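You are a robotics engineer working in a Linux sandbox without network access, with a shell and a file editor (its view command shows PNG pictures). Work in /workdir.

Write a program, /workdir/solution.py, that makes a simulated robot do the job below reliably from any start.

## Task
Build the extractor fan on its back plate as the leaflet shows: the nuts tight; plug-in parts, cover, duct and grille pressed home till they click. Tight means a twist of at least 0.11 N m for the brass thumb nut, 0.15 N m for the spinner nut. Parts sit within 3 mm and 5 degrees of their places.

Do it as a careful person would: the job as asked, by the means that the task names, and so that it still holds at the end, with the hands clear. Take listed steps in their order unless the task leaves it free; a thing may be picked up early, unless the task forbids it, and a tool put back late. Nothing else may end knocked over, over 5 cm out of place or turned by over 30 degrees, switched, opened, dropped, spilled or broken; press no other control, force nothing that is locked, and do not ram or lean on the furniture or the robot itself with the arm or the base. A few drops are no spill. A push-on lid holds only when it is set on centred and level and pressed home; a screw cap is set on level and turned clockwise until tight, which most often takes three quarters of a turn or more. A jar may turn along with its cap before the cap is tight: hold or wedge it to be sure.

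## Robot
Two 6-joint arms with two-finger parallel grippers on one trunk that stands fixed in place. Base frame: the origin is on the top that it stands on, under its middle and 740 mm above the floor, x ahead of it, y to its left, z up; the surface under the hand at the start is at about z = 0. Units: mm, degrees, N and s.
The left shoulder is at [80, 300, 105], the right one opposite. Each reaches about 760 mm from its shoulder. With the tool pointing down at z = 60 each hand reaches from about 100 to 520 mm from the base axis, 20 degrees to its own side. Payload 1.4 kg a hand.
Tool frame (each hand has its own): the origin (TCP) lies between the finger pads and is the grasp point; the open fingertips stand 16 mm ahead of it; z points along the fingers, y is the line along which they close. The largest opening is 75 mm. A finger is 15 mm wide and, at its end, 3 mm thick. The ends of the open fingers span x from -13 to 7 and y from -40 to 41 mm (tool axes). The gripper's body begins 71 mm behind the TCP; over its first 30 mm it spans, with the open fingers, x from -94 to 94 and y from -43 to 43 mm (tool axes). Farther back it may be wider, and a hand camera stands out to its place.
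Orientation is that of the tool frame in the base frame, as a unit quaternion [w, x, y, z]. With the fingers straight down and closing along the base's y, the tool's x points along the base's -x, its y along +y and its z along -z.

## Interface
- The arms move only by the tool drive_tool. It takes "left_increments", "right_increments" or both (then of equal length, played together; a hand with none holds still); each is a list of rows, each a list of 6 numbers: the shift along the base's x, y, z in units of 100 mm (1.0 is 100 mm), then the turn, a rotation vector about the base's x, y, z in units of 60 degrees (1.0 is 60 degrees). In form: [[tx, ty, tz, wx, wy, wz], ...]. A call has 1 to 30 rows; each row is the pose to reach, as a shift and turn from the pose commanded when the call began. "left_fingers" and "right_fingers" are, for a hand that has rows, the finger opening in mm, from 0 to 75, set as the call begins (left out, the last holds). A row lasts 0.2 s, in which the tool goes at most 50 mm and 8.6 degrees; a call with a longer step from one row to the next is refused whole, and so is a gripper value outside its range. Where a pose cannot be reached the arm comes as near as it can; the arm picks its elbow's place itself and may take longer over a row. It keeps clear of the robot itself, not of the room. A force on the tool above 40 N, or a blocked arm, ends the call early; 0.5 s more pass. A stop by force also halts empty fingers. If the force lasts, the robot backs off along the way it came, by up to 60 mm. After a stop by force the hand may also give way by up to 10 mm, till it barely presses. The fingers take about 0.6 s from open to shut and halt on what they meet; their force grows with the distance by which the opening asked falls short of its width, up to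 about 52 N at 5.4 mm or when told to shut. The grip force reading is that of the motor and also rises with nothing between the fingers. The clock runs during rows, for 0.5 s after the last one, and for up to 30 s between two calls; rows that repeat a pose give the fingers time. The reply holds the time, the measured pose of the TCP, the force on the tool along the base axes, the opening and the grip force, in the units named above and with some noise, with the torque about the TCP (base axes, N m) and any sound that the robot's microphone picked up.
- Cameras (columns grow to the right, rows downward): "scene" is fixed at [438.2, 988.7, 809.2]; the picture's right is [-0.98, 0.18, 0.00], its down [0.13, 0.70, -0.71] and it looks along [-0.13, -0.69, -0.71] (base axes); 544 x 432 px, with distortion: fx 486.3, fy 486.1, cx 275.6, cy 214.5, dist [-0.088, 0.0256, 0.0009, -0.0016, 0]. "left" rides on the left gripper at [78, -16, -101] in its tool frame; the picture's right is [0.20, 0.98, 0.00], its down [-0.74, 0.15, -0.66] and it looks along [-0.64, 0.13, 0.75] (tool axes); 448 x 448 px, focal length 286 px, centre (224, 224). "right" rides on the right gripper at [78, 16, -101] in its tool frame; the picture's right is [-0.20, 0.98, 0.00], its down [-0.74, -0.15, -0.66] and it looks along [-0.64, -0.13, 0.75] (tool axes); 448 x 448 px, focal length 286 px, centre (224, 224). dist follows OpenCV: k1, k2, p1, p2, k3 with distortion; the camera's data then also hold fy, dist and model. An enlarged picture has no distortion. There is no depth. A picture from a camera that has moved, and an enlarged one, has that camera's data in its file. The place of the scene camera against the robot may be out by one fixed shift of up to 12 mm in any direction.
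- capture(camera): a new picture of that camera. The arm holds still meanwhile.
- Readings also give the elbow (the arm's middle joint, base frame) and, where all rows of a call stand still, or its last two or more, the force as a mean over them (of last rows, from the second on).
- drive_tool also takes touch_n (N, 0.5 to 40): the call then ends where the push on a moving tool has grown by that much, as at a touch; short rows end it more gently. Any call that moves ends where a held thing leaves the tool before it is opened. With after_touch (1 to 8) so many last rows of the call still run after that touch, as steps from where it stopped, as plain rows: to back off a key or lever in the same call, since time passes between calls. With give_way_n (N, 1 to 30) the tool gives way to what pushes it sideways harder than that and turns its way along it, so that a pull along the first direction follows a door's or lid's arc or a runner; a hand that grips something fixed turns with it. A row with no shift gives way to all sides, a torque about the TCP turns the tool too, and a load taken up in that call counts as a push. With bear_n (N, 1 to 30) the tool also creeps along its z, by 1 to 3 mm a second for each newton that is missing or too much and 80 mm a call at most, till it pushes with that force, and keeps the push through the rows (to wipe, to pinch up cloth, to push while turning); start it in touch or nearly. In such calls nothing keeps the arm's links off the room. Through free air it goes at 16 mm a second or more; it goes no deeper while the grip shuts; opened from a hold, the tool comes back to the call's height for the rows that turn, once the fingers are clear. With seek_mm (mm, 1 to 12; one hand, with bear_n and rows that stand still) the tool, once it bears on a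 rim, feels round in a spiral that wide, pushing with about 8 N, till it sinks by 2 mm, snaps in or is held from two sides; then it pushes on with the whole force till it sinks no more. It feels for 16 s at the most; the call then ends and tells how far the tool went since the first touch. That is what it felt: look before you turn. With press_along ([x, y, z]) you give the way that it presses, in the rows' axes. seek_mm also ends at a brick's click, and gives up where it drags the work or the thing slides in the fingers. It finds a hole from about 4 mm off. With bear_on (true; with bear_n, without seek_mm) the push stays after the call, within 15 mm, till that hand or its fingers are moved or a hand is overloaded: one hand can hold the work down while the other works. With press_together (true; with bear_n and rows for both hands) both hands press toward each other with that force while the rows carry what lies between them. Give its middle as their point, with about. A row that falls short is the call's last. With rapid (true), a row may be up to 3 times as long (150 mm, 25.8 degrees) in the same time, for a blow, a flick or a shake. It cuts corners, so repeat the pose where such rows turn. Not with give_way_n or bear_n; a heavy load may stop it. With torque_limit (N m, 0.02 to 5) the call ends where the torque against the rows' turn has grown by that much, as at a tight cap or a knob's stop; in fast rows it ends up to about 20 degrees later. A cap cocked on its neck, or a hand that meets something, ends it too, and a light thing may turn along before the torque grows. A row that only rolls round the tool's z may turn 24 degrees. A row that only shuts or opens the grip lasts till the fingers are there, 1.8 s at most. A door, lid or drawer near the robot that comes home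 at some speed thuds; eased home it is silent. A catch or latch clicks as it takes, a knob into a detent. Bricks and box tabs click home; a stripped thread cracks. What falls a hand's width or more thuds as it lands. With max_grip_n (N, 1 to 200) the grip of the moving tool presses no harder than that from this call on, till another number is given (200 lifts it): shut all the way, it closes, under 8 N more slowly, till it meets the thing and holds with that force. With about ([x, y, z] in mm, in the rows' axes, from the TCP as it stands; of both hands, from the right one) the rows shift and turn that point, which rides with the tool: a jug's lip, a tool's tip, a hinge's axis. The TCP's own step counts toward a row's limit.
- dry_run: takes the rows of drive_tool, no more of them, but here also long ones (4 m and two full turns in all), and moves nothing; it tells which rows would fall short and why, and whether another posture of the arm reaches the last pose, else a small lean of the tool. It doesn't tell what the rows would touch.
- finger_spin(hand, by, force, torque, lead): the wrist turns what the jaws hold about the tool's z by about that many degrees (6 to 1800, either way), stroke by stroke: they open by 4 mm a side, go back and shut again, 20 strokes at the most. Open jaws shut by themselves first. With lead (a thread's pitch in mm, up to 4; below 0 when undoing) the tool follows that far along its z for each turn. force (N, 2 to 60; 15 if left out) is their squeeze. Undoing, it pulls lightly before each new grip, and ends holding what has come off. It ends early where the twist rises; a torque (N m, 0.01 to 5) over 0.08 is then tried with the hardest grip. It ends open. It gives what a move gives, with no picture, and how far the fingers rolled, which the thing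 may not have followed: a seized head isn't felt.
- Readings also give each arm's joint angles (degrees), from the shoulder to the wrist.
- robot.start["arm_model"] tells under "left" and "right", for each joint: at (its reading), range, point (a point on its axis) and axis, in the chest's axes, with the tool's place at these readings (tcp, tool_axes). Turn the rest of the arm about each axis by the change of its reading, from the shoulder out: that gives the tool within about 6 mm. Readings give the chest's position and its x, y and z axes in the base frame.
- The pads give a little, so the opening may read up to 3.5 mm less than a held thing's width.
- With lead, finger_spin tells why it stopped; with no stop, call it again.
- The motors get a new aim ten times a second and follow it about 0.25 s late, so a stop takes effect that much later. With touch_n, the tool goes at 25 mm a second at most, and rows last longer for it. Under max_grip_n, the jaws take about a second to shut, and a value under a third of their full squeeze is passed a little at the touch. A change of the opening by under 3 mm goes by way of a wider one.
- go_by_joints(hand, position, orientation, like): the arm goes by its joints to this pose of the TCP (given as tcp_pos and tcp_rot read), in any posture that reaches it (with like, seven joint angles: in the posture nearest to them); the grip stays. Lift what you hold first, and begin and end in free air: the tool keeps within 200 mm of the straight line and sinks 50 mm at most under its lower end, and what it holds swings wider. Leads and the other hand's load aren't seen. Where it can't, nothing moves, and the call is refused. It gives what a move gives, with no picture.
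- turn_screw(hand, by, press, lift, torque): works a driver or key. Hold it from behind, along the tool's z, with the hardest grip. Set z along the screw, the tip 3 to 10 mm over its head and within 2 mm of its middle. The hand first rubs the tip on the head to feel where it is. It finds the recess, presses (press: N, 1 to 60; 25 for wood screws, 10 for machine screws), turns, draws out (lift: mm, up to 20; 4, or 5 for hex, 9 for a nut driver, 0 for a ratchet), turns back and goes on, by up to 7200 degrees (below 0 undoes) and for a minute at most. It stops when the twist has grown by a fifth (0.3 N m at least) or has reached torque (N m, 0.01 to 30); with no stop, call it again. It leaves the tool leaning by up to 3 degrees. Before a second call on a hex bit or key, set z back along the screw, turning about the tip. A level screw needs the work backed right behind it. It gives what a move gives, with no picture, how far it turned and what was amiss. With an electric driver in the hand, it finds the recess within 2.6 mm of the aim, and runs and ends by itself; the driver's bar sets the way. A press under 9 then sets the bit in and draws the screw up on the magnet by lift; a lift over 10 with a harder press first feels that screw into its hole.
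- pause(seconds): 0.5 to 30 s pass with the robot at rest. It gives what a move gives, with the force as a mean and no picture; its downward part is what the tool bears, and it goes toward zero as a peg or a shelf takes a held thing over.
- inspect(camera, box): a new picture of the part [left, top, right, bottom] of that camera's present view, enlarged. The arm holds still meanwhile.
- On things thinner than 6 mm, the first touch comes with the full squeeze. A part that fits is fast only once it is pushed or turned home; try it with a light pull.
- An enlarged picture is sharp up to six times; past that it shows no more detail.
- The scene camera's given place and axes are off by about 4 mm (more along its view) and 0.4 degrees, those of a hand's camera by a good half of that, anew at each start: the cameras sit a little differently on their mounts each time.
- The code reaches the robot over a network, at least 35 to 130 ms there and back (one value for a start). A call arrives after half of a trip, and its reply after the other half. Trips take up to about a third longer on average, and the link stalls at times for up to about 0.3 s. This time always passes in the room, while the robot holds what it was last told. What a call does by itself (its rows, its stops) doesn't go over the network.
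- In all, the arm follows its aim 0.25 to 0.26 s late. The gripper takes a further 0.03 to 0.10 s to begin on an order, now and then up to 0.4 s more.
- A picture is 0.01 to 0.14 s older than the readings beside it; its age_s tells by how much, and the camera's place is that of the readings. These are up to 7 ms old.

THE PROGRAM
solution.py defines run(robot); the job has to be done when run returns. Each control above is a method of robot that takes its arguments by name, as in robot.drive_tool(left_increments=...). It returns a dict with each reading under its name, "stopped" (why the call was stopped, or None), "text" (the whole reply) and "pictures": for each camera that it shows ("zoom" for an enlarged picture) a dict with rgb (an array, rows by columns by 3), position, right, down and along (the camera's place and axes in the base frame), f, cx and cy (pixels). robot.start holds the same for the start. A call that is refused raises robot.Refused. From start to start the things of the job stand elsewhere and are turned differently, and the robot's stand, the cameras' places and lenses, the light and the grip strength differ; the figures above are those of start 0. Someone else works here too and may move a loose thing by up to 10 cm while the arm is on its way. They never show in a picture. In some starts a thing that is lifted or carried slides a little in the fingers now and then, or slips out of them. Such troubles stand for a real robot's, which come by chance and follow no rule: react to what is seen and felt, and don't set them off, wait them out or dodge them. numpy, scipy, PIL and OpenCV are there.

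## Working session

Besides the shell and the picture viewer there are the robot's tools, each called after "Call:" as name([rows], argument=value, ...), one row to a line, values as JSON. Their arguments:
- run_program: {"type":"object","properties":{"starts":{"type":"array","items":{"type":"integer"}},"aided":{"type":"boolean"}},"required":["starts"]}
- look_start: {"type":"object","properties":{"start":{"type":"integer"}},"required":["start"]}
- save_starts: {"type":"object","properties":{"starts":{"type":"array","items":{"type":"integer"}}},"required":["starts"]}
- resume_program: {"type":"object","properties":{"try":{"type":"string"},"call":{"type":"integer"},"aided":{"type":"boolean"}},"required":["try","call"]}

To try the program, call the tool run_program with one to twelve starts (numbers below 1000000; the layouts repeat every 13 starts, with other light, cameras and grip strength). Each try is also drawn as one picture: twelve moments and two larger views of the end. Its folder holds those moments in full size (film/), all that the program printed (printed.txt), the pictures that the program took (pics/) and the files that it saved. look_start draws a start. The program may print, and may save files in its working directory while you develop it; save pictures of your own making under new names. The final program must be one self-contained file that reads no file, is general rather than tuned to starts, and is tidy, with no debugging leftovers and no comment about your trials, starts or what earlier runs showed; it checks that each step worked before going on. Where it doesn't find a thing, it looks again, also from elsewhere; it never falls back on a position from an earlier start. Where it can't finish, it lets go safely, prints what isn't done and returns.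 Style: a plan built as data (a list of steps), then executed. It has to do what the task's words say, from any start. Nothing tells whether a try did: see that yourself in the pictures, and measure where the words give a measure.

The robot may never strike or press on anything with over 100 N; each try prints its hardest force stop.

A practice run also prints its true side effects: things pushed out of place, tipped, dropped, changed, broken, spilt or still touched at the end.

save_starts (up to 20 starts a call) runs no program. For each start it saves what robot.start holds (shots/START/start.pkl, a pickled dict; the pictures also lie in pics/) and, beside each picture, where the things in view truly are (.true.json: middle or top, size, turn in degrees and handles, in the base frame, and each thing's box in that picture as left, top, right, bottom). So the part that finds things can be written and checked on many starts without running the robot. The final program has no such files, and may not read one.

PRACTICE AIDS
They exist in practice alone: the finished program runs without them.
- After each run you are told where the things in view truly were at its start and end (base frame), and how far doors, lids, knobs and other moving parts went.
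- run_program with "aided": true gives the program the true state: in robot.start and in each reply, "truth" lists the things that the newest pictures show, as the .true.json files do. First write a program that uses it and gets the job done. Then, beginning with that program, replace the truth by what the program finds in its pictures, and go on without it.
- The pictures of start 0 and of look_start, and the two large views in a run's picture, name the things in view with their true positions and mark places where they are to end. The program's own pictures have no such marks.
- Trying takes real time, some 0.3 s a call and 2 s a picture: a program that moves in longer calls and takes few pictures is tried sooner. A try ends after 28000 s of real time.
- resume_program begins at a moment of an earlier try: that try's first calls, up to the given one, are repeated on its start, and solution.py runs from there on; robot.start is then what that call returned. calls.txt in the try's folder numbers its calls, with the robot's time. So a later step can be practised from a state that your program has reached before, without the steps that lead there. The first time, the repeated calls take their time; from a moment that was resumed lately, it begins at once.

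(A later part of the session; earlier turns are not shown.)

```bash
cd /workdir; cat src/l_fitting.py src/m_plan.py
```

```text
# ---------------------------------------------------------------------------------------------- fitting

@dataclass(eq=False)
class Step:
    """One part to fit, with its foot at a place in the plate's frame.

    It comes straight down from `start` mm over its seat, meets its guide at `entry` mm, and slides down to `rest`
    mm with a push of some N. The guide belongs to the plate, or to the fitted part `onto`. As its finish it is
    "laid" there, "pressed" till it clicks, "let go and pressed" from above, or "screwed" down a thread of some
    pitch till it holds a twist (N m).
    """
    name: str
    at: tuple
    start: float
    entry: float
    finish: str
    onto: str = None
    rest: float = 0.0
    push: float = 3.0
    pitch: float = 1.0
    twist: float = 0.0

    @property
    def kind(self):
        return KINDS[self.name]

    @property
    def seat(self):
        return pose(self.at)


SCREW_TILT = -15  # A hand that leans so has its wrist over the nut, and turns it with the wrist alone.

WRIST_DRAG = 0.09  # N m that the wrist's own friction adds to a twist

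PRESSES = (4, 8, 12, 17, 24)  # N

# Where a part feels for its guide, along and across the camera's line of sight.
PROBES = ((0, 0), (0.8, 0), (-0.8, 0), (0, 0.8), (0, -0.8), (1.7, 0), (-1.7, 0))


def screw_yaw(T):
    """The turn about the vertical of a tool that leans as it does for screwing."""
    return yaw_of(T @ pose(R=turn(Y * SCREW_TILT) @ DOWN).T)


class Fitter(Handler):
    """Brings parts home on the plate with the left hand. `work` is the plate's pose as that hand sees it just now."""

    def stroke_range(self, step):
        """The longest range of yaw, from its counter-clockwise end, through which the hand can turn a nut."""
        grip = next(grip for grip in grips_of(step.kind) if grip.tilt == SCREW_TILT)
        space, yaws = self.space(self.left, grip.width + 9, loaded=False), np.arange(0, 360, 4)
        turns = [[self.plate @ step.seat @ standing(0, 0, yaw - screw_yaw(grip.T), height) @ grip.T
                  for height in (0, step.rest)] for yaw in yaws]
        free = [way_cost(space, poses, 2.5) < np.inf for poses in turns]
        lengths = [next(n for n in range(len(yaws)) if not free[k - n]) for k in range(len(yaws))]
        if max(lengths) < 12:
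            raise Trouble(f"there is no room to turn the {step.name}")
        first = yaws[np.argmax(lengths)]
        return first, first - 4 * (max(lengths) - 1)

    def seating(self, step):
        """A function that gives, for a grip, the least cost of fitting the part with it and the part's pose for that."""
        known = {}
        first, last = self.stroke_range(step) if step.finish == "screwed" else (0, 0)

        def cost_of(T, grip):
            key = (T[:3].round(1) + 0.0).tobytes()
            if key not in known:
                poses = [shifted(self.plate @ T, Z * h) for h in (0, step.entry, step.start)]
                known[key] = way_cost(self.space(self.left, grip.width + 8, loaded=False),
                                      poses + [backed(poses[0], grip.back)], 1.5)
            return known[key]

        @lru_cache(None)
        def best(grip):
            seats = [step.seat @ standing(0, 0, yaw) for yaw in np.arange(0, 360, step.kind.period or 12)]
            if step.finish == "screwed":
                seats = [seat for seat in seats
                         if grip.tilt == SCREW_TILT and (first - screw_yaw(seat @ grip.T)) % 360 < first - last]
            if abs(grip.tilt) > 31 or abs(yaw_of(grip.askew)) > 1:
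                seats = []
            return min(((cost_of(seat @ grip.T, grip), seat) for seat in seats), key=lambda option: option[0],
                       default=(np.inf, None))

        return best

    def fetch(self, step):
        """Gets a part into the left hand, by way of a free spot if need be. Gives the pose that it is to have."""
        self.park(self.right)
        seating = self.seating(step)

        def direct(part):
            return self.choose_grip(self.left, part, lambda grip: seating(grip)[0])

        for _ in range(3):
            parts = self.find(step.kind)
            self.park(self.right)
            for part in parts:
                grip = direct(part)
                if grip:
                    self.pick(self.left, part, grip)
                    return seating(grip)[1]
            self.bring_near(min(parts, key=lambda part: min(norm(part.T[:3, 3] - arm.chain.base) for arm in self.arms)), direct)
        raise Trouble(f"the left hand cannot take the {step.name}")

    def sight(self, step, seat, doubt):
        """Fits the plate, whose place is in doubt by so many mm, to new pictures. Gives the pictures."""
        arm = self.left
        corners, entry = step.kind.model.corners, self.work @ seat @ pose(Z * step.entry)
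        points = carry(entry, corners * (1, 1, 0)), carry(arm.tool @ arm.held.T if arm.held else self.work @ seat, corners)
        views = [arm.picture(), self.close_view(arm, np.vstack(points))]
        plate, others = Body(PLATE, self.work), self.hiding() + [part.body(self.work, True) for part in self.fitted]
        found = fit(views, arm.camera, [plate], others, entry, doubt * np.repeat([1, 0.27], 3), [2 * doubt, 1.5, 1.2, 0.8])
        if found.match < 0.65:
            plate = plate.moved(slid_across(views[0], arm.camera, plate, others, plate.middle, 15))
            found = fit(views, arm.camera, [plate], others, entry, np.repeat([6, 1.5], 3), [7, 5, 3, 2, 1.2, 0.8])
        if found.match < 0.55:
            raise Trouble("the back plate cannot be made out")
        self.work = found.move @ plate.T
        if arm.held:
            assembly = [Body(PLATE, self.work)] + [part.body(self.work) for part in self.fitted]
            if self.watch_held(arm, views[1], assembly) < POOR / 2:
                raise Trouble(f"the {step.name} cannot be made out in the fingers")
        return views

    def hiding(self):
        arm = self.left
        return [self.hand(arm)] + [part.body(unsure=True) for part in self.loose] + ([arm.held.body(arm.tool, True)] if arm.held else [])

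    def fit_fitted(self, part, views, doubt):
        """Fits a part on the plate to some pictures. Gives its pose in the plate's frame, and the fit."""
        rest = [Body(PLATE, self.work)] + [other.body(self.work) for other in self.fitted if other is not part]
        found = fit(views, self.left.camera, [part.body(self.work)], self.hiding() + rest, self.work @ part.T, doubt, [2, 1.2, 0.8])
        return inverse(self.work) @ found.move @ self.work @ part.T, found

    def over(self, seat, height):
        """The tool's pose at which the held part stands at a height over a seat; a round part may keep its turn."""
        held, seat = self.left.held, self.work @ seat
        yaw = 0 if held.kind.period else yaw_of(inverse(seat) @ self.left.tool @ held.T)
        return seat @ standing(0, 0, yaw, height) @ inverse(held.T)

    def height(self, seat):
        return (inverse(self.work @ seat) @ self.left.tool @ self.left.held.T)[2, 3]

    def bear(self, goal, force, point):
        """Takes the tool toward a pose while a point of it pushes down with a force."""
        arm = self.left
        q = arm.chain.solve(goal, -1.0)
        if q is None:
            raise Trouble("the left arm cannot reach")
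        self.check_move(arm, arm.push(q, -force * Z, point, 4 + int(norm(gap(arm.tool, goal)[:3]) / 4)))

    def bear_down(self, seat, height, force):
        """Pushes the held part toward a height over its seat."""
        self.bear(self.over(seat, height), force, self.left.held.T[:3, 3])

    def approach(self, step, seat):
        """Brings the held part close over its guide. Gives its seat, which follows the part that it goes onto."""
        arm, self.work = self.left, self.plate
        self.travel(arm, arm.chain.solve(shifted(self.plate @ seat, Z * step.start) @ inverse(arm.held.T), 0.5))
        views = self.sight(step, seat, 2.0)
        for guide in (part for part in self.fitted if part.kind.name == step.onto):
            T, found = self.fit_fitted(guide, views, [0.7, 0.7, 0.1, 0.1, 0.1, 1.0])
            if found.match > 0.5 and found.count > 60:
                guide.T = T
            seat = shifted(seat, (guide.T[:3, 3] - seat[:3, 3]) * (1, 1, 0))
        if step.start > step.entry + 20:
            self.slide(arm, self.over(seat, step.entry + 14), 10.0)
            self.sight(step, seat, 1.5)
        return seat

    def sink(self, step, seat):
        """Pushes the held part down from the mouth of its guide. Gives whether it went as far as it should."""
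        if step.finish == "pressed":
            for force in PRESSES:
                if self.left.sounds or force > 12 and self.height(seat) > step.entry - 3:
                    break
                self.bear_down(seat, 0, force)
            return self.left.latched
        for height in sorted({max(step.entry - 8, step.rest), step.rest}, reverse=True):
            self.bear_down(seat, height, step.push)
            if self.height(seat) > height + 1 + step.entry / 5:
                return False
        return True

    def insert(self, step, seat):
        """Sets the held part into its guide and pushes it down; where it stands on the rim, it tries a little aside."""
        arm = self.left
        sight = unit(carry(inverse(self.work), arm.camera[:3, 3]) * (1, 1, 0) - seat[:3, 3] * (1, 1, 0))
        for along, across in PROBES:
            aim = shifted(seat, along * sight + across * np.cross(Z, sight))
            self.slide(arm, self.over(aim, step.entry + 5), 8.0)
            for _ in range(2):
                self.sight(step, seat, 0.8)
                shoulder = arm.trim(self.over(aim, step.entry), arm.held.T[:3, 3], 0.25, above=4.0)
            if norm((inverse(self.work @ aim) @ arm.tool @ arm.held.T)[:2, 3]) > 3:
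                continue
            arm.sounds.clear()
            arm.lower(shoulder + 1.3 * (step.push > 0))
            if self.sink(step, seat):
                return
            arm.relax()
        raise Trouble(f"the {step.name} does not go in")

    def screw(self, step, seat):
        """Turns the held nut down by long strokes, gripped too lightly to do harm, and tightens it by short, firm ones."""
        arm, grip, axis = self.left, self.left.hold, self.work @ pose(seat[:3, 3])
        opening, (first, last) = grip.width + 9, self.stroke_range(step)
        arm.held = None

        def yaw():
            return first + 30 - (first + 30 - screw_yaw(inverse(axis) @ arm.tool)) % 360

        def stroke(end, spin, fingers, wait=4, **options):
            """Turns the hand about the nut. Gives how far it turned clockwise, and the twist that it ended with."""
            start, height = yaw(), max(0, step.rest - step.pitch * turned / 360)
            path = [arm.chain.solve(axis @ standing(0, 0, angle - screw_yaw(grip.T), height) @ grip.T, -1.0)
                    for angle in np.linspace(start, end, int(abs(end - start) / 4) + 2)]
            if any(q is None for q in path):
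                self.let_go(arm, opening)
                raise Trouble(f"the hand cannot turn the {step.name}")
            path = [q + arm.strain(-1.5 * Z * (fingers == 0), np.zeros(3), q) for q in path]
            rows = arm.rows_along(path, 50, spin)
            if arm.drive(path[:1] * wait + rows + rows[-1:] * 2, fingers, **options):
                arm.grip(opening)
                arm.anchor()
            return start - yaw(), arm.reply["left_moment"][2] - WRIST_DRAG

        turned, due, misses, twists = 0, 360 * step.rest / step.pitch - 15, 0, []
        while turned < 720 * step.rest / step.pitch and misses < 3:
            if turned < due - 10:
                by, twist = stroke(max(last, yaw() - due + turned), 7.4, 0, max_grip_n=3800 * step.twist / grip.width)
                due, twists = turned if twist > 0.7 * step.twist else due, []
            else:
                by, twist = stroke(yaw() - (5 if twists and twists[-1] > step.twist else 10), 3, 0, 0 if twists else 6, max_grip_n=200)
                twists.append(twist)
            turned += by
            held = abs(arm.opening - grip.width) < 5
            if held and twists and (twist > 2 * step.twist or len(twists) > 4 and min(twists[-5:]) > 1.3 * step.twist):
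                return
            if len(twists) > 7 and max(twists[-4:]) < 0.6 * step.twist:
                due = turned + 180
            if not held:
                due, misses = turned, misses + 1
            if not held or yaw() < last + (10 if twists else 40):
                stroke(first, 11, opening, rapid=True)
                twists = []
        self.let_go(arm, opening)
        raise Trouble(f"the {step.name} does not get tight")

    def press_on(self, step, seat):
        """Presses a part home with the fingertips; were it gripped, its snap would pry its guide off the plate."""
        arm, above = self.left, self.left.tool
        tips = np.array(min(([x, 0, TIP] for x in (FINGER[0][1], 7)), key=lambda tip: above[2, :3] @ tip))
        touching = shifted(above, carry(self.work @ seat, step.kind.model.high * Z) - carry(above, tips))
        arm.grip(4)
        self.slide(arm, shifted(touching, 6 * Z), 6.0)
        for force in PRESSES:
            if not arm.latched:
                self.bear(touching, force, tips)
        arm.relax()
        self.slide(arm, above, 8.0)
        if "pop" in arm.sounds and not arm.latched:
            raise Stuck(f"a catch under the {step.name} has let go")

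    def take_back(self, held, held_at):
        """Grips a part again that has just been let go."""
        arm = self.left
        arm.grip(arm.hold.width + 9)
        self.slide(arm, held_at, 8.0)
        arm.grip(0, 5)
        arm.held = held

    def confirm(self, step, part):
        """Looks, from elsewhere too if need be, whether a part that has been let go sits in its place."""
        arm, others = self.left, None
        self.fitted.append(part)
        for _ in range(4):
            with suppress(Trouble):
                if others:
                    self.travel(arm, others.pop(len(others) // 2))
                T, found = self.fit_fitted(part, self.sight(step, part.T, 1.5), [1, 1, 1, 0.5, 0.5, 3])
                if found.count > 30 and found.match > POOR and norm(T[:3, 3] - part.T[:3, 3]) < 3:
                    return
            others = others or self.viewpoints(arm, part.body(self.work).middle)
        self.fitted.remove(part)
        self.unseen = np.maximum(self.unseen, 3 * around(self.plate[:3, 3], 150))
        raise Trouble(f"the {step.name} is not in its place")

    def install(self, step):
        arm = self.left
        seat = self.approach(step, self.fetch(step))
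        self.insert(step, seat)
        held, held_at = arm.held, arm.tool
        if step.finish == "screwed":
            self.screw(step, seat)
        self.let_go(arm, arm.hold.width + 9)
        if step.finish == "let go and pressed":
            self.press_on(step, seat)
        if step.finish.endswith("pressed") and not arm.latched:
            self.take_back(held, held_at)
            raise Trouble(f"the {step.name} does not stay latched")
        yaw = yaw_of(inverse(self.work) @ held_at @ held.T)
        self.confirm(step, Part(step.kind, seat @ standing(0, 0, yaw - yaw_of(seat))))

    def empty_hands(self):
        """Gets both hands clear, and puts down what they hold."""
        for arm in self.arms:
            self.back_off(arm)
            if arm.held:
                self.put_down(arm)

    def carry_out(self, step):
        """Fits one part; after a mishap it starts afresh."""
        for _ in range(8):
            try:
                self.empty_hands()
                return self.install(step)
            except (Trouble, self.robot.Refused) as trouble:
                print(f"{step.name}: {trouble}")
        raise Stuck(f"the {step.name} cannot be fitted")

    def withdraw(self):
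        """Puts down what is held, and takes the hands away from the work."""
        for action in (self.empty_hands, self.empty_hands, lambda: self.park(self.left), lambda: self.park(self.right)):
            try:
                action()
            except (Trouble, self.robot.Refused) as trouble:
                print(trouble)


# ---------------------------------------------------------------------------------------------- the job

PLAN = [
    *(Step("grommet", stud + DECK * Z, 35, 25, "laid") for stud in STUDS),
    Step("motor", (0, 0, DECK + 2), 33, 15, "laid"),
    *(Step("thumb nut", stud + (DECK + 13) * Z, 24, 12, "screwed", rest=6, pitch=1.0, twist=0.11) for stud in STUDS),
    Step("damp sensor", (SOCKET_X, -40, DECK), 18, 6.3, "pressed"),
    Step("timer", (SOCKET_X, 0, DECK), 18, 6.3, "pressed"),
    Step("capacitor", (SOCKET_X, 40, DECK), 18, 6.3, "pressed"),
    Step("cover", (SOCKET_X, 0, DECK), 42, 4.6, "pressed"),
    Step("impeller", (0, 0, DECK + 38), 51, 42, "laid", onto="motor"),
    Step("spinner nut", (0, 0, DECK + 68), 21, 12, "screwed", onto="motor", rest=7.5, pitch=1.25, twist=0.15),
    Step("duct", (0, 0, DECK), 96, 6, "pressed"),
    Step("grille", (0, 0, DECK + 84.2), 18, 7.8, "let go and pressed", rest=3.5, push=0),
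]


def run(robot):
    fitter, left_to_do = Fitter(robot), list(PLAN)
    try:
        fitter.survey()
        while left_to_do:
            fitter.carry_out(left_to_do[0])
            print("fitted:", left_to_do.pop(0).name)
    except (Stuck, Trouble, robot.Refused) as trouble:
        print(f"Stopped: {trouble}. Not done: {', '.join(step.name for step in left_to_do)}.")
    fitter.withdraw()
```

```bash
cd /workdir; cat src/b_solids.py src/c_models.py; cat src/d_vision.py
```

```text
# ---------------------------------------------------------------------------------------------- solids

def tone(rgb):
    """Colours on a log scale, where light, exposure and colour cast drop out of differences."""
    return np.log(np.asarray(rgb, np.float32) + 8.0)


class Solid:
    """A piece of a model: `edges` holds points on its edges, their directions and the two faces' normals."""

    def __init__(self, colour, side, bevel, edges, corners, traced):
        self.tones = np.array([tone(colour), tone(np.multiply(colour, 0.72) if side is None else side)])
        self.bevel, self.edges, self.corners, self.traced = bevel, edges, corners, traced

    def outline(self, eye):
        return self.edges


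class Hull(Solid):
    """The convex hull of some points."""

    def __init__(self, points, colour, side=None, bevel=0.0, step=2.5, traced=True):
        points = np.asarray(points, float)
        hull = ConvexHull(points)
        _, first = np.unique(hull.equations.round(6) + 0.0, axis=0, return_index=True)
        self.planes = hull.equations[first]
        found = {}
        for i, triangle in enumerate(hull.simplices):
            for k, j in enumerate(hull.neighbors[i]):
                normals = hull.equations[[i, j], :3]
                if normals[0] @ normals[1] < 0.999:
                    found[tuple(sorted(np.delete(triangle, k)))] = normals
        rows = []
        for (i, j), normals in sorted(found.items()):
            a, b = points[i], points[j]
            n = int((norm(b - a) - 2 * bevel) / step + 0.37)
            rows += [[a + (b - a) * (k + 1) / (n + 1), unit(b - a), *normals] for k in range(n)]
        super().__init__(colour, side, bevel, np.array(rows).reshape(-1, 4, 3), points, traced)

    def hit(self, eye, rays):
        """How far along each ray the solid begins, and the upward part of its normal there."""
        slope = rays @ self.planes[:, :3].T
        t = -(self.planes[:, :3] @ eye + self.planes[:, 3]) / np.where(abs(slope) < 1e-9, 1e-9, slope)
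        entries = np.where(slope <= -1e-9, t, -np.inf)
        face = entries.argmax(1)
        near, far = entries.max(1), np.where(slope > -1e-9, t, np.inf).min(1)
        return np.where((near < far) & (near > 0), near, np.inf), self.planes[face, :3]

    def distance(self, points):
        return (points @ self.planes[:, :3].T + self.planes[:, 3]).max(-1)


class Round(Solid):
    """An upright cylinder or cone, with a bore if given."""

    def __init__(self, radius, z0, z1, colour, side=None, at=(0, 0), top_radius=None, bore=0.0, bevel=0.0,
                 step=1.5, traced=True):
        self.at, self.z0, self.z1, self.bore, self.step = np.array([*at, 0.0]), z0, z1, bore, step
        self.radius = radius
        self.flare = 0.0 if top_radius is None else (top_radius - radius) / (z1 - z0)
        out = heading(np.linspace(0, 360, int(np.clip(6.3 * radius / step, 16, 90)), endpoint=False))
        wall = unit(out - self.flare * Z)
        rims = [(self.radius_at(z0), z0, -Z, wall), (self.radius_at(z1), z1, Z, wall)]
        if bore:
            rims += [(bore, z0, -Z, -out), (bore, z1, Z, -out)]
        edges = np.concatenate([np.stack([self.at + r * out + z * Z, np.cross(Z, out), 0 * out + face, other], 1)
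                                for r, z, face, other in rims])
        super().__init__(colour, side, bevel, edges, edges[::2, 0], traced)

    def radius_at(self, z):
        return self.radius + self.flare * (z - self.z0)

    def outline(self, eye):
        """The rims, and the two lines along which the wall turns away from the eye."""
        to_eye = eye - self.at
        share = self.radius_at(eye[2]) / max(norm(to_eye[:2]), 1e-6)
        count = int((self.z1 - self.z0 - 2 * self.bevel) / self.step)
        if abs(share) >= 1 or count < 1:
            return self.edges
        z = np.linspace(self.z0, self.z1, count + 2)[1:-1, None]
        rows = [self.edges]
        for sign in (-1, 1):
            out = heading(np.degrees(np.arctan2(to_eye[1], to_eye[0]) + sign * np.arccos(share)))
            wall, along = unit(out - self.flare * Z), unit(Z + self.flare * out)
            lean = 0.02 * np.cross(wall, along)
            rows.append(np.stack(np.broadcast_arrays(self.at + self.radius_at(z) * out + z * Z, along,
                                                     wall + lean, wall - lean), 1))
        return np.concatenate(rows)

    def hit(self, eye, rays):
        o = eye - self.at
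        dz = np.where(abs(rays[:, 2]) < 1e-9, 1e-9, rays[:, 2])
        ends = np.sort(np.array([self.z0 - o[2], self.z1 - o[2]])[:, None] / dz, 0)

        def inside(radius, flare):
            a = rays[:, 0] ** 2 + rays[:, 1] ** 2 - (flare * dz) ** 2
            a = np.where(abs(a) < 1e-12, 1e-12, a)
            b = rays[:, :2] @ o[:2] - radius * flare * dz
            square = b * b - a * (o[:2] @ o[:2] - radius ** 2)
            root = np.sqrt(np.maximum(square, 0)) / abs(a)
            low, high = -b / a - root, -b / a + root
            widening = flare * dz > 0
            return (np.where(a > 0, np.where(square > 0, low, np.inf), np.where(widening, high, -np.inf)),
                    np.where(a > 0, high, np.where(widening, np.inf, low)))

        low, high = inside(self.radius_at(o[2]), self.flare)
        near, far = np.maximum(low, ends[0]), np.minimum(high, ends[1])
        normal = np.where((ends[0] >= low)[:, None], -np.sign(dz)[:, None] * Z, unit(X - self.flare * Z))
        if self.bore:
            low, high = inside(self.bore, 0.0)
            hollow = (low < near) & (near < high)
            near, normal = np.where(hollow, high, near), np.where(hollow[:, None], X, normal)
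        return np.where((near < far) & (near > 0), near, np.inf), normal

    def distance(self, points):
        r, z = norm(points[..., :2] - self.at[:2]), points[..., 2]
        outside = np.maximum((r - self.radius_at(z)) / np.hypot(1, self.flare), self.bore - r if self.bore else -r - 99)
        return np.maximum(outside, np.maximum(self.z0 - z, z - self.z1))


def block(xs, ys, zs, colour, place=np.eye(4), **options):
    return Hull(carry(place, [(x, y, z) for x in xs for y in ys for z in zs]), colour, **options)


class Model:
    """Some solids. The first few, as many as `fine` tells, are sampled closely; `shine` is as in vivid()."""

    def __init__(self, solids, fine=0, shine=0.6):
        self.solids, self.fine, self.shine = solids, fine, shine
        self.corners = np.concatenate([s.corners for s in solids])
        self.low, self.high = self.corners.min(0), self.corners.max(0)
        self.middle = (self.low + self.high) / 2
        self.reach = norm(self.corners - self.middle).max()

    def distance(self, points):
        return np.min([s.distance(points) for s in self.solids], 0)

    @cached_property
    def cloud(self):
        """Points all over the surface."""
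        spacing = np.clip(self.reach / 7, 3, 10)
        grid = np.stack(np.meshgrid(*[np.linspace(a + 0.01, b - 0.01, int((b - a) / spacing) + 2)
                                      for a, b in zip(self.low, self.high)]), -1).reshape(-1, 3)
        depth = -self.distance(grid)
        points = np.concatenate([s.corners for s in self.solids] + [s.edges[:, 0] for s in self.solids]
                                + [grid[(depth > 0) & (depth < spacing / 2)]])
        sparse = points[np.unique(np.round(points / spacing * 1.5), axis=0, return_index=True)[1]]
        return np.concatenate([sparse] + [s.edges[::2, 0] for s in self.solids[:self.fine]])


@dataclass(eq=False)
class Body:
    """A model at a pose. An unsure one only hides things: the edges next to it are not used."""
    model: Model
    T: np.ndarray
    unsure: bool = False

    def moved(self, by):
        return Body(self.model, by @ self.T, self.unsure)

    @property
    def middle(self):
        return carry(self.T, self.model.middle)


def cast(bodies, eye, rays):
    """For each ray the distance, the tone and the number of the first solid that it meets (-1: the table)."""
    depth = np.where(rays[:, 2] < -1e-6, -eye[2] / np.minimum(rays[:, 2], -1e-6), 1e5) + 0.5
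    tones = np.tile(tone(TABLE), (len(rays), 1))
    which = np.full(len(rays), -1)
    first = 0
    for body in bodies:
        to_middle = body.middle - eye
        near = np.flatnonzero(to_middle @ to_middle - (rays @ to_middle) ** 2 < (body.model.reach + 1) ** 2)
        if len(near):
            R = body.T[:3, :3]
            own_eye, own_rays = (eye - body.T[:3, 3]) @ R, rays[near] @ R
            for k, solid in enumerate(body.model.solids):
                t, normal = solid.hit(own_eye, own_rays)
                met = t < depth[near]
                at = near[met]
                depth[at], which[at] = t[met], first + k
                tones[at] = np.nan if body.unsure else solid.tones[(abs(normal[met, 2]) < 0.5).astype(int)]
        first += len(body.model.solids)
    return depth, tones, which


# ---------------------------------------------------------------------------------------------- models

TABLE, WHITE, WOOD, VENT = (58, 82, 68), (170, 168, 158), (135, 95, 55), (98, 98, 96)
RED, YELLOW, BLACK, BLUE = (135, 38, 35), (160, 118, 28), (30, 30, 30), (40, 70, 115)
BRASS, OLIVE, COPPER = (150, 115, 45), (66, 64, 24), (75, 42, 18)
STEEL, IRON, GREY = (92, 92, 90), (58, 58, 56), (115, 115, 112)

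# The plate's frame lies on the table under the middle of the duct ring, with x toward the sockets.
DECK = 18.0
STUD_ANGLES = (90.0, 210.0, 330.0)
STUDS = 44 * heading(np.array(STUD_ANGLES))
STUD_TOP, RING_TOP, SOCKET_TOP, SOCKET_X = DECK + 25, DECK + 6, DECK + 6.3, 96.0


def plate_model():
    solids = [block((-92, 142), (-88, 88), (0, 12), WOOD, bevel=2, step=5),
              block((-73, 123), (-73, 73), (12, DECK), WHITE, bevel=2, step=5),
              Round(58.9, DECK, RING_TOP - 0.3, WHITE, bore=55.1, bevel=0.4),
              Round(12.3, DECK, SOCKET_TOP - 0.3, YELLOW, at=(SOCKET_X, 40), bore=9.45, bevel=0.3, step=2)]
    for k, half in zip(range(-2, 3), (16.0, 44.35, 53.0, 44.35, 16.0)):
        solids.append(block((-half, half), 21.04 * k + np.array([-9.3, 9.3]), (DECK - 1, DECK + 0.1), VENT,
                            side=VENT, step=3))
    solids += [Round(3, DECK, STUD_TOP, STEEL, at=stud[:2], bevel=1.5) for stud in STUDS]
    for sign in (-1, 1):
        for y, a, b, colour in ((0, 14.5, 8.5, RED), (-40, 10.5, 9.5, BLACK)):
            for xs, ys in (((sign * a, sign * (a + 2.75)), (-b - 2.75, b + 2.75)),
                           ((-a, a), (sign * b, sign * (b + 2.75)))):
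                solids.append(block(xs, ys, (DECK, SOCKET_TOP), colour, standing(SOCKET_X, y), bevel=0.5, step=2))
        solids.append(block((SOCKET_X - 18.5, SOCKET_X + 18.5), (sign * 56.5, sign * 59.5), (DECK, DECK + 4.6), WHITE,
                            bevel=0.5))
        solids += [block((x - 10, x + 10), (sign * 69, sign * 85.2), (12, DECK + 1.8), STEEL, bevel=0.8) for x in (-58, 55)]
    return Model(solids)


def motor_model():
    solids = [Round(21, 0, 15.3, STEEL, (60, 66, 60), bevel=0.5), Round(21.2, 15.3, 24.5, COPPER, COPPER),
              Round(21, 24.5, 30.8, IRON, (80, 80, 76), bevel=1.8), Round(8.8, 30.8, 35, IRON, IRON, bevel=0.5),
              Round(3.9, 35, 78, IRON, (80, 84, 78), bevel=1.2)]
    for angle, stud in zip(STUD_ANGLES, STUDS):
        solids += [Round(8.9, 8, 11, STEEL, at=stud[:2], bore=3.9, bevel=0.3, step=1),
                   block((15, 39), (-7.1, 7.1), (8, 11), STEEL, standing(0, 0, angle), bevel=0.5)]
    return Model(solids)


def impeller_model():
    blades = [block((15, 53), (-12.8, 12.8), (-0.9, 0.9), BLUE, standing(0, 0, angle, 9.4) @ pose(R=turn(32 * X)),
                    side=BLUE, bevel=0.5) for angle in range(0, 360, 60)]
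    return Model([Round(19.3, 0, 30, BLUE, bore=4.1, bevel=1)] + blades)


def grille_model():
    rings = [Round(25 + 8.54 * k, 7.8, 10.3, WHITE, bore=22.1 + 8.54 * k, step=4) for k in range(4)]
    return Model([Round(58.5, 0, 7.8, WHITE, bore=54.65, bevel=0.3), Round(62.5, 7.8, 10.3, WHITE, bore=54.65, bevel=0.3),
                  Round(17.3, 7.8, 24, WHITE, bevel=1)] + rings)


MODELS = {
    "grommet": Model([Round(8, 0, 10, BLACK, (20, 20, 20), bevel=0.6, step=1)]),
    "motor": motor_model(),
    "thumb nut": Model([Round(6.2, 0, 7, BRASS, OLIVE, bevel=0.4, step=1),
                        Round(8.45, 7, 22, BRASS, OLIVE, bore=3.2, bevel=0.5, step=1)]),
    "damp sensor": Model([block((-10, 10), (-9, 9), (0, 26), BLACK, bevel=1.3, step=1.3)]),
    "timer": Model([block((-14, 14), (-8, 8), (0, 30), RED, bevel=1, step=1.3)]),
    "capacitor": Model([Round(9, 0, 32, YELLOW, bevel=1.4, step=1), Round(7.45, 31, 32.1, VENT, VENT, step=1)]),
    "cover": Model([block((-22, 22), (-63, 63), (0, 42), WHITE, bevel=2.3)]),
    "impeller": impeller_model(),
    "spinner nut": Model([Round(13, 0, 13, VENT, (86, 88, 86), bevel=0.5, step=1),
                          Round(13, 13, 20, VENT, VENT, top_radius=8, bevel=0.5, step=1)], shine=0.92),
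    "duct": Model([Round(62.5, 0, 92, WHITE, bore=59.35, bevel=0.5)]),
    "grille": grille_model(),
}
PLATE = plate_model()
LEAFLET = Model([Hull([(x, y + back, z) for x in (-210, 210) for y, z in ((-96.5, 0), (55, 265)) for back in (0, 4)],
                      WHITE, WHITE, step=6), block((-210, 210), (-94, 96.5), (0, 3), WHITE, step=6)])
MAST = Model([Round(48, 0, 40, GREY), Round(36, 40, 110, BLACK),
              Hull([(x + dx, dy, z) for x, z in ((0, 100), (-110, 480)) for dx in (-26, 26) for dy in (-26, 26)], BLACK)])
ARM_FOOT = Model([block((-40, 40), (-102, 102), (0, 6), BLACK), Round(44, 6, 70, BLACK), Round(55, 70, 140, BLACK)])

# Sections through a finger, in the tool's frame: z, the x of its back, and its thickness.
FINGER = ((16, -5.5, 2.0), (0, -19.5, 4.8), (-12, -28, 7), (-48, -54, 22))
TIP = FINGER[0][0]


def finger_solids(opening):
    return [Hull([(x, sign * (opening / 2 + y), z) for z, back, thick in pair
                  for x in (back, 7) for y in (0, thick)], BLACK, BLACK, bevel=0.5, step=1.5)
            for pair in zip(FINGER, FINGER[1:]) for sign in (-1, 1)]


@lru_cache(None)
def hand_model(opening):
    wide = opening / 2 + 25
    return Model(finger_solids(opening)
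                 + [block((-60, 7), (sign * opening / 2, sign * wide), (-62, -48), BLACK, traced=False) for sign in (-1, 1)]
                 + [block((-94, -5), (-max(wide, 43), max(wide, 43)), (-101, -52), BLACK, traced=False)], fine=4)


# ---------------------------------------------------------------------------------------------- vision

# Hues as the logs of red and of blue over green, less those of the table.
HUES = {"table": (0.0, 0.0), "grey": (0.31, 0.13), "red": (1.2, 0.12), "yellow": (0.5, -0.85), "wood": (0.64, -0.3),
        "blue": (-0.15, 0.58)}


class View:
    """A picture without distortion, and the pose of its camera as the robot reads it."""

    def __init__(self, picture):
        self.rgb = np.ascontiguousarray(picture["rgb"])
        self.size = np.array(self.rgb.shape[1::-1])
        self.f, self.centre = picture["f"], np.array([picture["cx"], picture["cy"]]) - 0.5
        axes = np.array([picture["right"], picture["down"], picture["along"]], float).T
        self.read = pose(picture["position"], Rotation.from_matrix(axes).as_matrix())
        self.smooth = cv2.GaussianBlur(self.rgb.astype(np.float32), (0, 0), 0.7)

    def project(self, points):
        """Pixels of points in the camera's frame."""
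        return points[..., :2] / np.maximum(points[..., 2:], 1.0) * self.f + self.centre

    def rays(self, pixels):
        flat = (np.asarray(pixels, float) - self.centre) / self.f
        return unit(np.concatenate([flat, np.ones_like(flat[..., :1])], -1))

    def holds(self, pixels, margin=0):
        return ((pixels >= margin) & (pixels <= self.size - 1 - margin)).all(-1)

    def sample(self, pixels, image=None):
        at = pixels.astype(np.float32).reshape(len(pixels), -1, 2)
        image = self.smooth if image is None else image
        values = cv2.remap(image, at[..., 0], at[..., 1], cv2.INTER_LINEAR, borderMode=cv2.BORDER_REPLICATE)
        return values.reshape(pixels.shape[:-1] + image.shape[2:])

    @cached_property
    def hues(self):
        """A mask for each hue, and one for black; the green table shows the colour cast and the light."""
        tones = tone(self.smooth)
        chroma = tones[..., ::2] - tones[..., 1:2]
        green = (chroma[..., 0] < -0.18) & (chroma[..., 1] < 0.05) & (chroma[..., 1] > -0.5) & (tones[..., 1] > 3.7)
        table = np.median(chroma[green], 0) if green.mean() > 0.02 else tone(TABLE)[::2] - tone(TABLE)[1]
        nearest = np.argmin([norm(chroma - table - hue) for hue in HUES.values()], 0)
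        bare = (nearest == 0).astype(np.float32) + 1e-4
        light = cv2.blur(tones[..., 1] * bare, (91, 91)) / cv2.blur(bare, (91, 91))
        black = (tones[..., 1] < light - 0.5) & (nearest < 2)
        return {"black": black} | {name: (nearest == k) & ~black for k, name in enumerate(HUES)}

    def spot(self, camera, pixels, z):
        """Where the rays through some pixels meet the level z."""
        rays = self.rays(pixels) @ camera[:3, :3].T
        return camera[:3, 3] + rays * ((z - camera[2, 3]) / np.minimum(rays[..., 2], -0.01))[..., None]


def patches(mask, least):
    """The pixels of each connected patch of a mask that has at least so many."""
    count, labels, stats, _ = cv2.connectedComponentsWithStats(mask.astype(np.uint8))
    return [np.argwhere(labels == k)[:, ::-1] for k in range(1, count) if stats[k, cv2.CC_STAT_AREA] >= least]


def vivid(difference, shine):
    """A difference of tones without the share of its brightness that shadows and shine may change."""
    return difference - shine * difference.mean(-1, keepdims=True)


@dataclass
class Edges:
    """Edge points that a view should show: their places, directions across them, and contrasts."""
    view: View
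    points: np.ndarray
    across: np.ndarray
    contrast: np.ndarray
    weight: np.ndarray
    shine: float

    def pixels(self, camera):
        to_camera = inverse(camera)
        at = self.view.project(carry(to_camera, self.points))
        return at, unit(self.view.project(carry(to_camera, self.points + 0.1 * self.across)) - at)


def edge_points(body, eye):
    """Points on the outline and the creases of a body seen from eye, and the ways across them."""
    own_eye = carry(inverse(body.T), eye)
    parts = [(k, s.outline(own_eye)) for k, s in enumerate(body.model.solids) if s.traced]
    owner = np.concatenate([np.full(len(e), k) for k, e in parts])
    point, along, one, other = np.concatenate([e for _, e in parts]).transpose(1, 0, 2)
    bevel = np.array([s.bevel for s in body.model.solids])[owner, None]
    sight = unit(point - own_eye)
    faces = ((one * sight).sum(1) < 0).astype(int) + ((other * sight).sum(1) < 0)
    across = unit(np.cross(along, sight))
    across *= np.where((across * (one + other)).sum(1) < 0, -1, 1)[:, None]
    core = point - bevel * (one + other) / (1 + (one * other).sum(1))[:, None]
    point = core + bevel * np.where((faces == 2)[:, None], unit(one + other), across)
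    faces[abs((along * sight).sum(1)) > 0.97] = 0
    return carry(body.T, point), across @ body.T[:3, :3].T, faces, owner, bevel[:, 0]


def expected_edges(view, camera, body, others):
    """The edges of a body that are in plain sight from the camera's pose."""
    eye = camera[:3, 3]
    point, across, faces, owner, bevel = edge_points(body, eye)
    local = carry(inverse(camera), point)
    shown = (faces > 0) & (local[:, 2] > 20) & view.holds(view.project(local), 4)
    point, across, faces, owner, bevel = (a[shown] for a in (point, across, faces, owner, bevel))
    distance = norm(point - eye)
    aside = np.maximum(1.5 * distance / view.f, 0.3) + 0.45 * bevel
    rays = unit(np.concatenate([point + s * aside[:, None] * across for s in (-1, 1)]) - eye)
    depth, tones, which = (a.reshape(2, len(point), *a.shape[1:]) for a in cast([body] + others, eye, rays))
    contrast = np.nan_to_num(vivid(tones[1] - tones[0], body.model.shine))
    slack = 4 * aside + 1
    plain = ((which[0] == owner) & (depth > distance - slack).all(0) & (norm(contrast) > 0.12)
             & ((faces == 1) | (depth[1] < distance + slack)))
    weight = np.minimum(norm(contrast) / 0.4, 1) * np.where(faces == 2, 1 / (1.5 + 2 * bevel), 1)
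    return Edges(view, point[plain], across[plain], unit(contrast[plain]), weight[plain], body.model.shine)


def edge_strength(change, contrast):
    """How much a change of tone looks like the contrast that is expected."""
    along = (change * contrast).sum(-1)
    return np.maximum(along, 0) * (along / np.maximum(norm(change), 1e-6)) ** 2


def trace(edges, camera, span):
    """Looks across each edge point, span pixels each way. Gives the pixels found and their clearness."""
    at, normal = edges.pixels(camera)
    steps = np.arange(-int(span) - 3, int(span) + 4)
    line = at[:, None] + steps[:, None] * normal[:, None]
    sideways = normal[:, None, ::-1] * (1.2, -1.2)
    colours = sum(edges.view.sample(line + k * sideways) for k in (-1, 0, 1)) / 3
    tones = tone(colours)
    strength = edge_strength(vivid(tones[:, 2:] - tones[:, :-2], edges.shine), edges.contrast[:, None])
    peak = (strength[:, 1:-1] >= strength[:, :-2]) & (strength[:, 1:-1] >= strength[:, 2:])
    merit = peak * np.sqrt(strength[:, 1:-1]) * np.exp(-0.7 * (steps[2:-2] / span) ** 2)
    best, row = merit[:, 1:-1].argmax(1) + 2, np.arange(len(at))
    slope = colours[:, 2:] - colours[:, :-2]
    rise = np.maximum((slope * unit(slope[row, best])[:, None]).sum(-1), 0) ** 2
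    around = np.arange(-2, 3)
    rise = rise[row[:, None], best[:, None] + around]
    offset = steps[1:-1][best] + rise @ around / np.maximum(rise.sum(1), 1e-12)
    clear = np.clip((strength[row, best] - 0.02) / 0.06, 0, 1) * (merit[row, best - 1] > 0)
    return at + offset[:, None] * normal, normal, clear


def best_shift(edges, camera, span):
    """The shift of the picture, up to span pixels, at which the edges match best, and how well."""
    at, normal = edges.pixels(camera)
    pick = np.linspace(0, len(at) - 1, min(len(at), 160)).astype(int)
    step = max(1.0, span / 16)
    grid = np.arange(-span, span + 0.1, step)
    shifts = np.stack(np.meshgrid(grid, grid), -1).reshape(-1, 2)
    tones = tone(cv2.GaussianBlur(edges.view.smooth, (0, 0), 0.5 * step))
    spots, reach = at[pick, None] + shifts, (step + 0.5) * normal[pick, None]
    change = vivid(edges.view.sample(spots + reach, tones) - edges.view.sample(spots - reach, tones), edges.shine)
    strength = np.minimum(edge_strength(change, edges.contrast[pick, None]), 0.2) / 0.2
    merit = edges.weight[pick] @ strength / edges.weight[pick].sum() * (1 - 0.1 * (norm(shifts) / span) ** 2)
    return shifts[merit.argmax()], merit.max()


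def slid_across(view, camera, body, others, point, span):
    """The move of a body across the line of sight to a point, by up to span mm, at which its edges match best."""
    edges, distance = expected_edges(view, camera, body, others), norm(point - camera[:3, 3])
    if len(edges.points) < 12:
        return np.eye(4)
    pixel = view.project(carry(inverse(camera), point)) + best_shift(edges, camera, span * view.f / distance)[0]
    return pose(carry(camera, view.rays(pixel) * distance) - point)


@dataclass
class Fit:
    move: np.ndarray
    match: float
    count: int
    spread: np.ndarray


def fit(views, camera, bodies, others, frame, prior, spans, start=np.zeros(6)):
    """Finds the move of some bodies that lays their edges on those in the views.

    The move is sought, from `start` on, as a twist of `frame` whose parts have the standard deviations `prior`;
    spans are the widths of the search (mm), round by round.
    """
    state, prior = start, np.asarray(prior, float)
    result = Fit(np.eye(4), 0.0, 0, prior)
    for span in spans:
        move = frame @ twist(state) @ inverse(frame)
        moved, found = [body.moved(move) for body in bodies], []
        for view, body in product(views, moved):
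            edges = expected_edges(view, camera, body, [other for other in moved if other is not body] + others)
            if len(edges.points):
                scale = view.f / np.median(norm(edges.points - camera[:3, 3]))
                reach = np.clip(span * scale, 2.5, 40)
                own = carry(inverse(move @ frame), edges.points)
                found.append((view, own, *trace(edges, camera, reach), edges.weight, reach, max(0.5, 0.12 * scale)))
        count = sum(len(f[1]) for f in found)
        if count < 12:
            return result
        weight, clear = (np.concatenate([f[k] for f in found]) for k in (5, 4))
        reach, noise = (np.concatenate([np.full(len(f[1]), f[k]) for f in found]) for k in (6, 7))

        def misses(s):
            T = inverse(camera) @ frame @ twist(s)
            return np.concatenate([((view.project(carry(T, own)) - seen) * normal).sum(1)
                                   for view, own, seen, normal, *_ in found])

        for shrink in (1.0, 0.6, 0.35, 0.25):
            miss = misses(state)
            J = np.stack([(misses(state + 0.01 * d) - miss) / 0.01 for d in np.eye(6)], 1)
            width = np.maximum(reach * shrink, 1.5 * noise)
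            trust = weight * clear / (1 + (miss / width) ** 2) ** 2 / (4 * noise ** 2)
            H = J.T @ (J * trust[:, None]) + np.diag(prior ** -2)
            state = state - np.linalg.solve(H, J.T @ (trust * miss) + state / prior ** 2)
        match = weight @ (clear * (abs(misses(state)) < 2.5 * noise)) / weight.sum()
        result = Fit(frame @ twist(state) @ inverse(frame), match, count, np.sqrt(np.diag(np.linalg.inv(H))))
    return result
```

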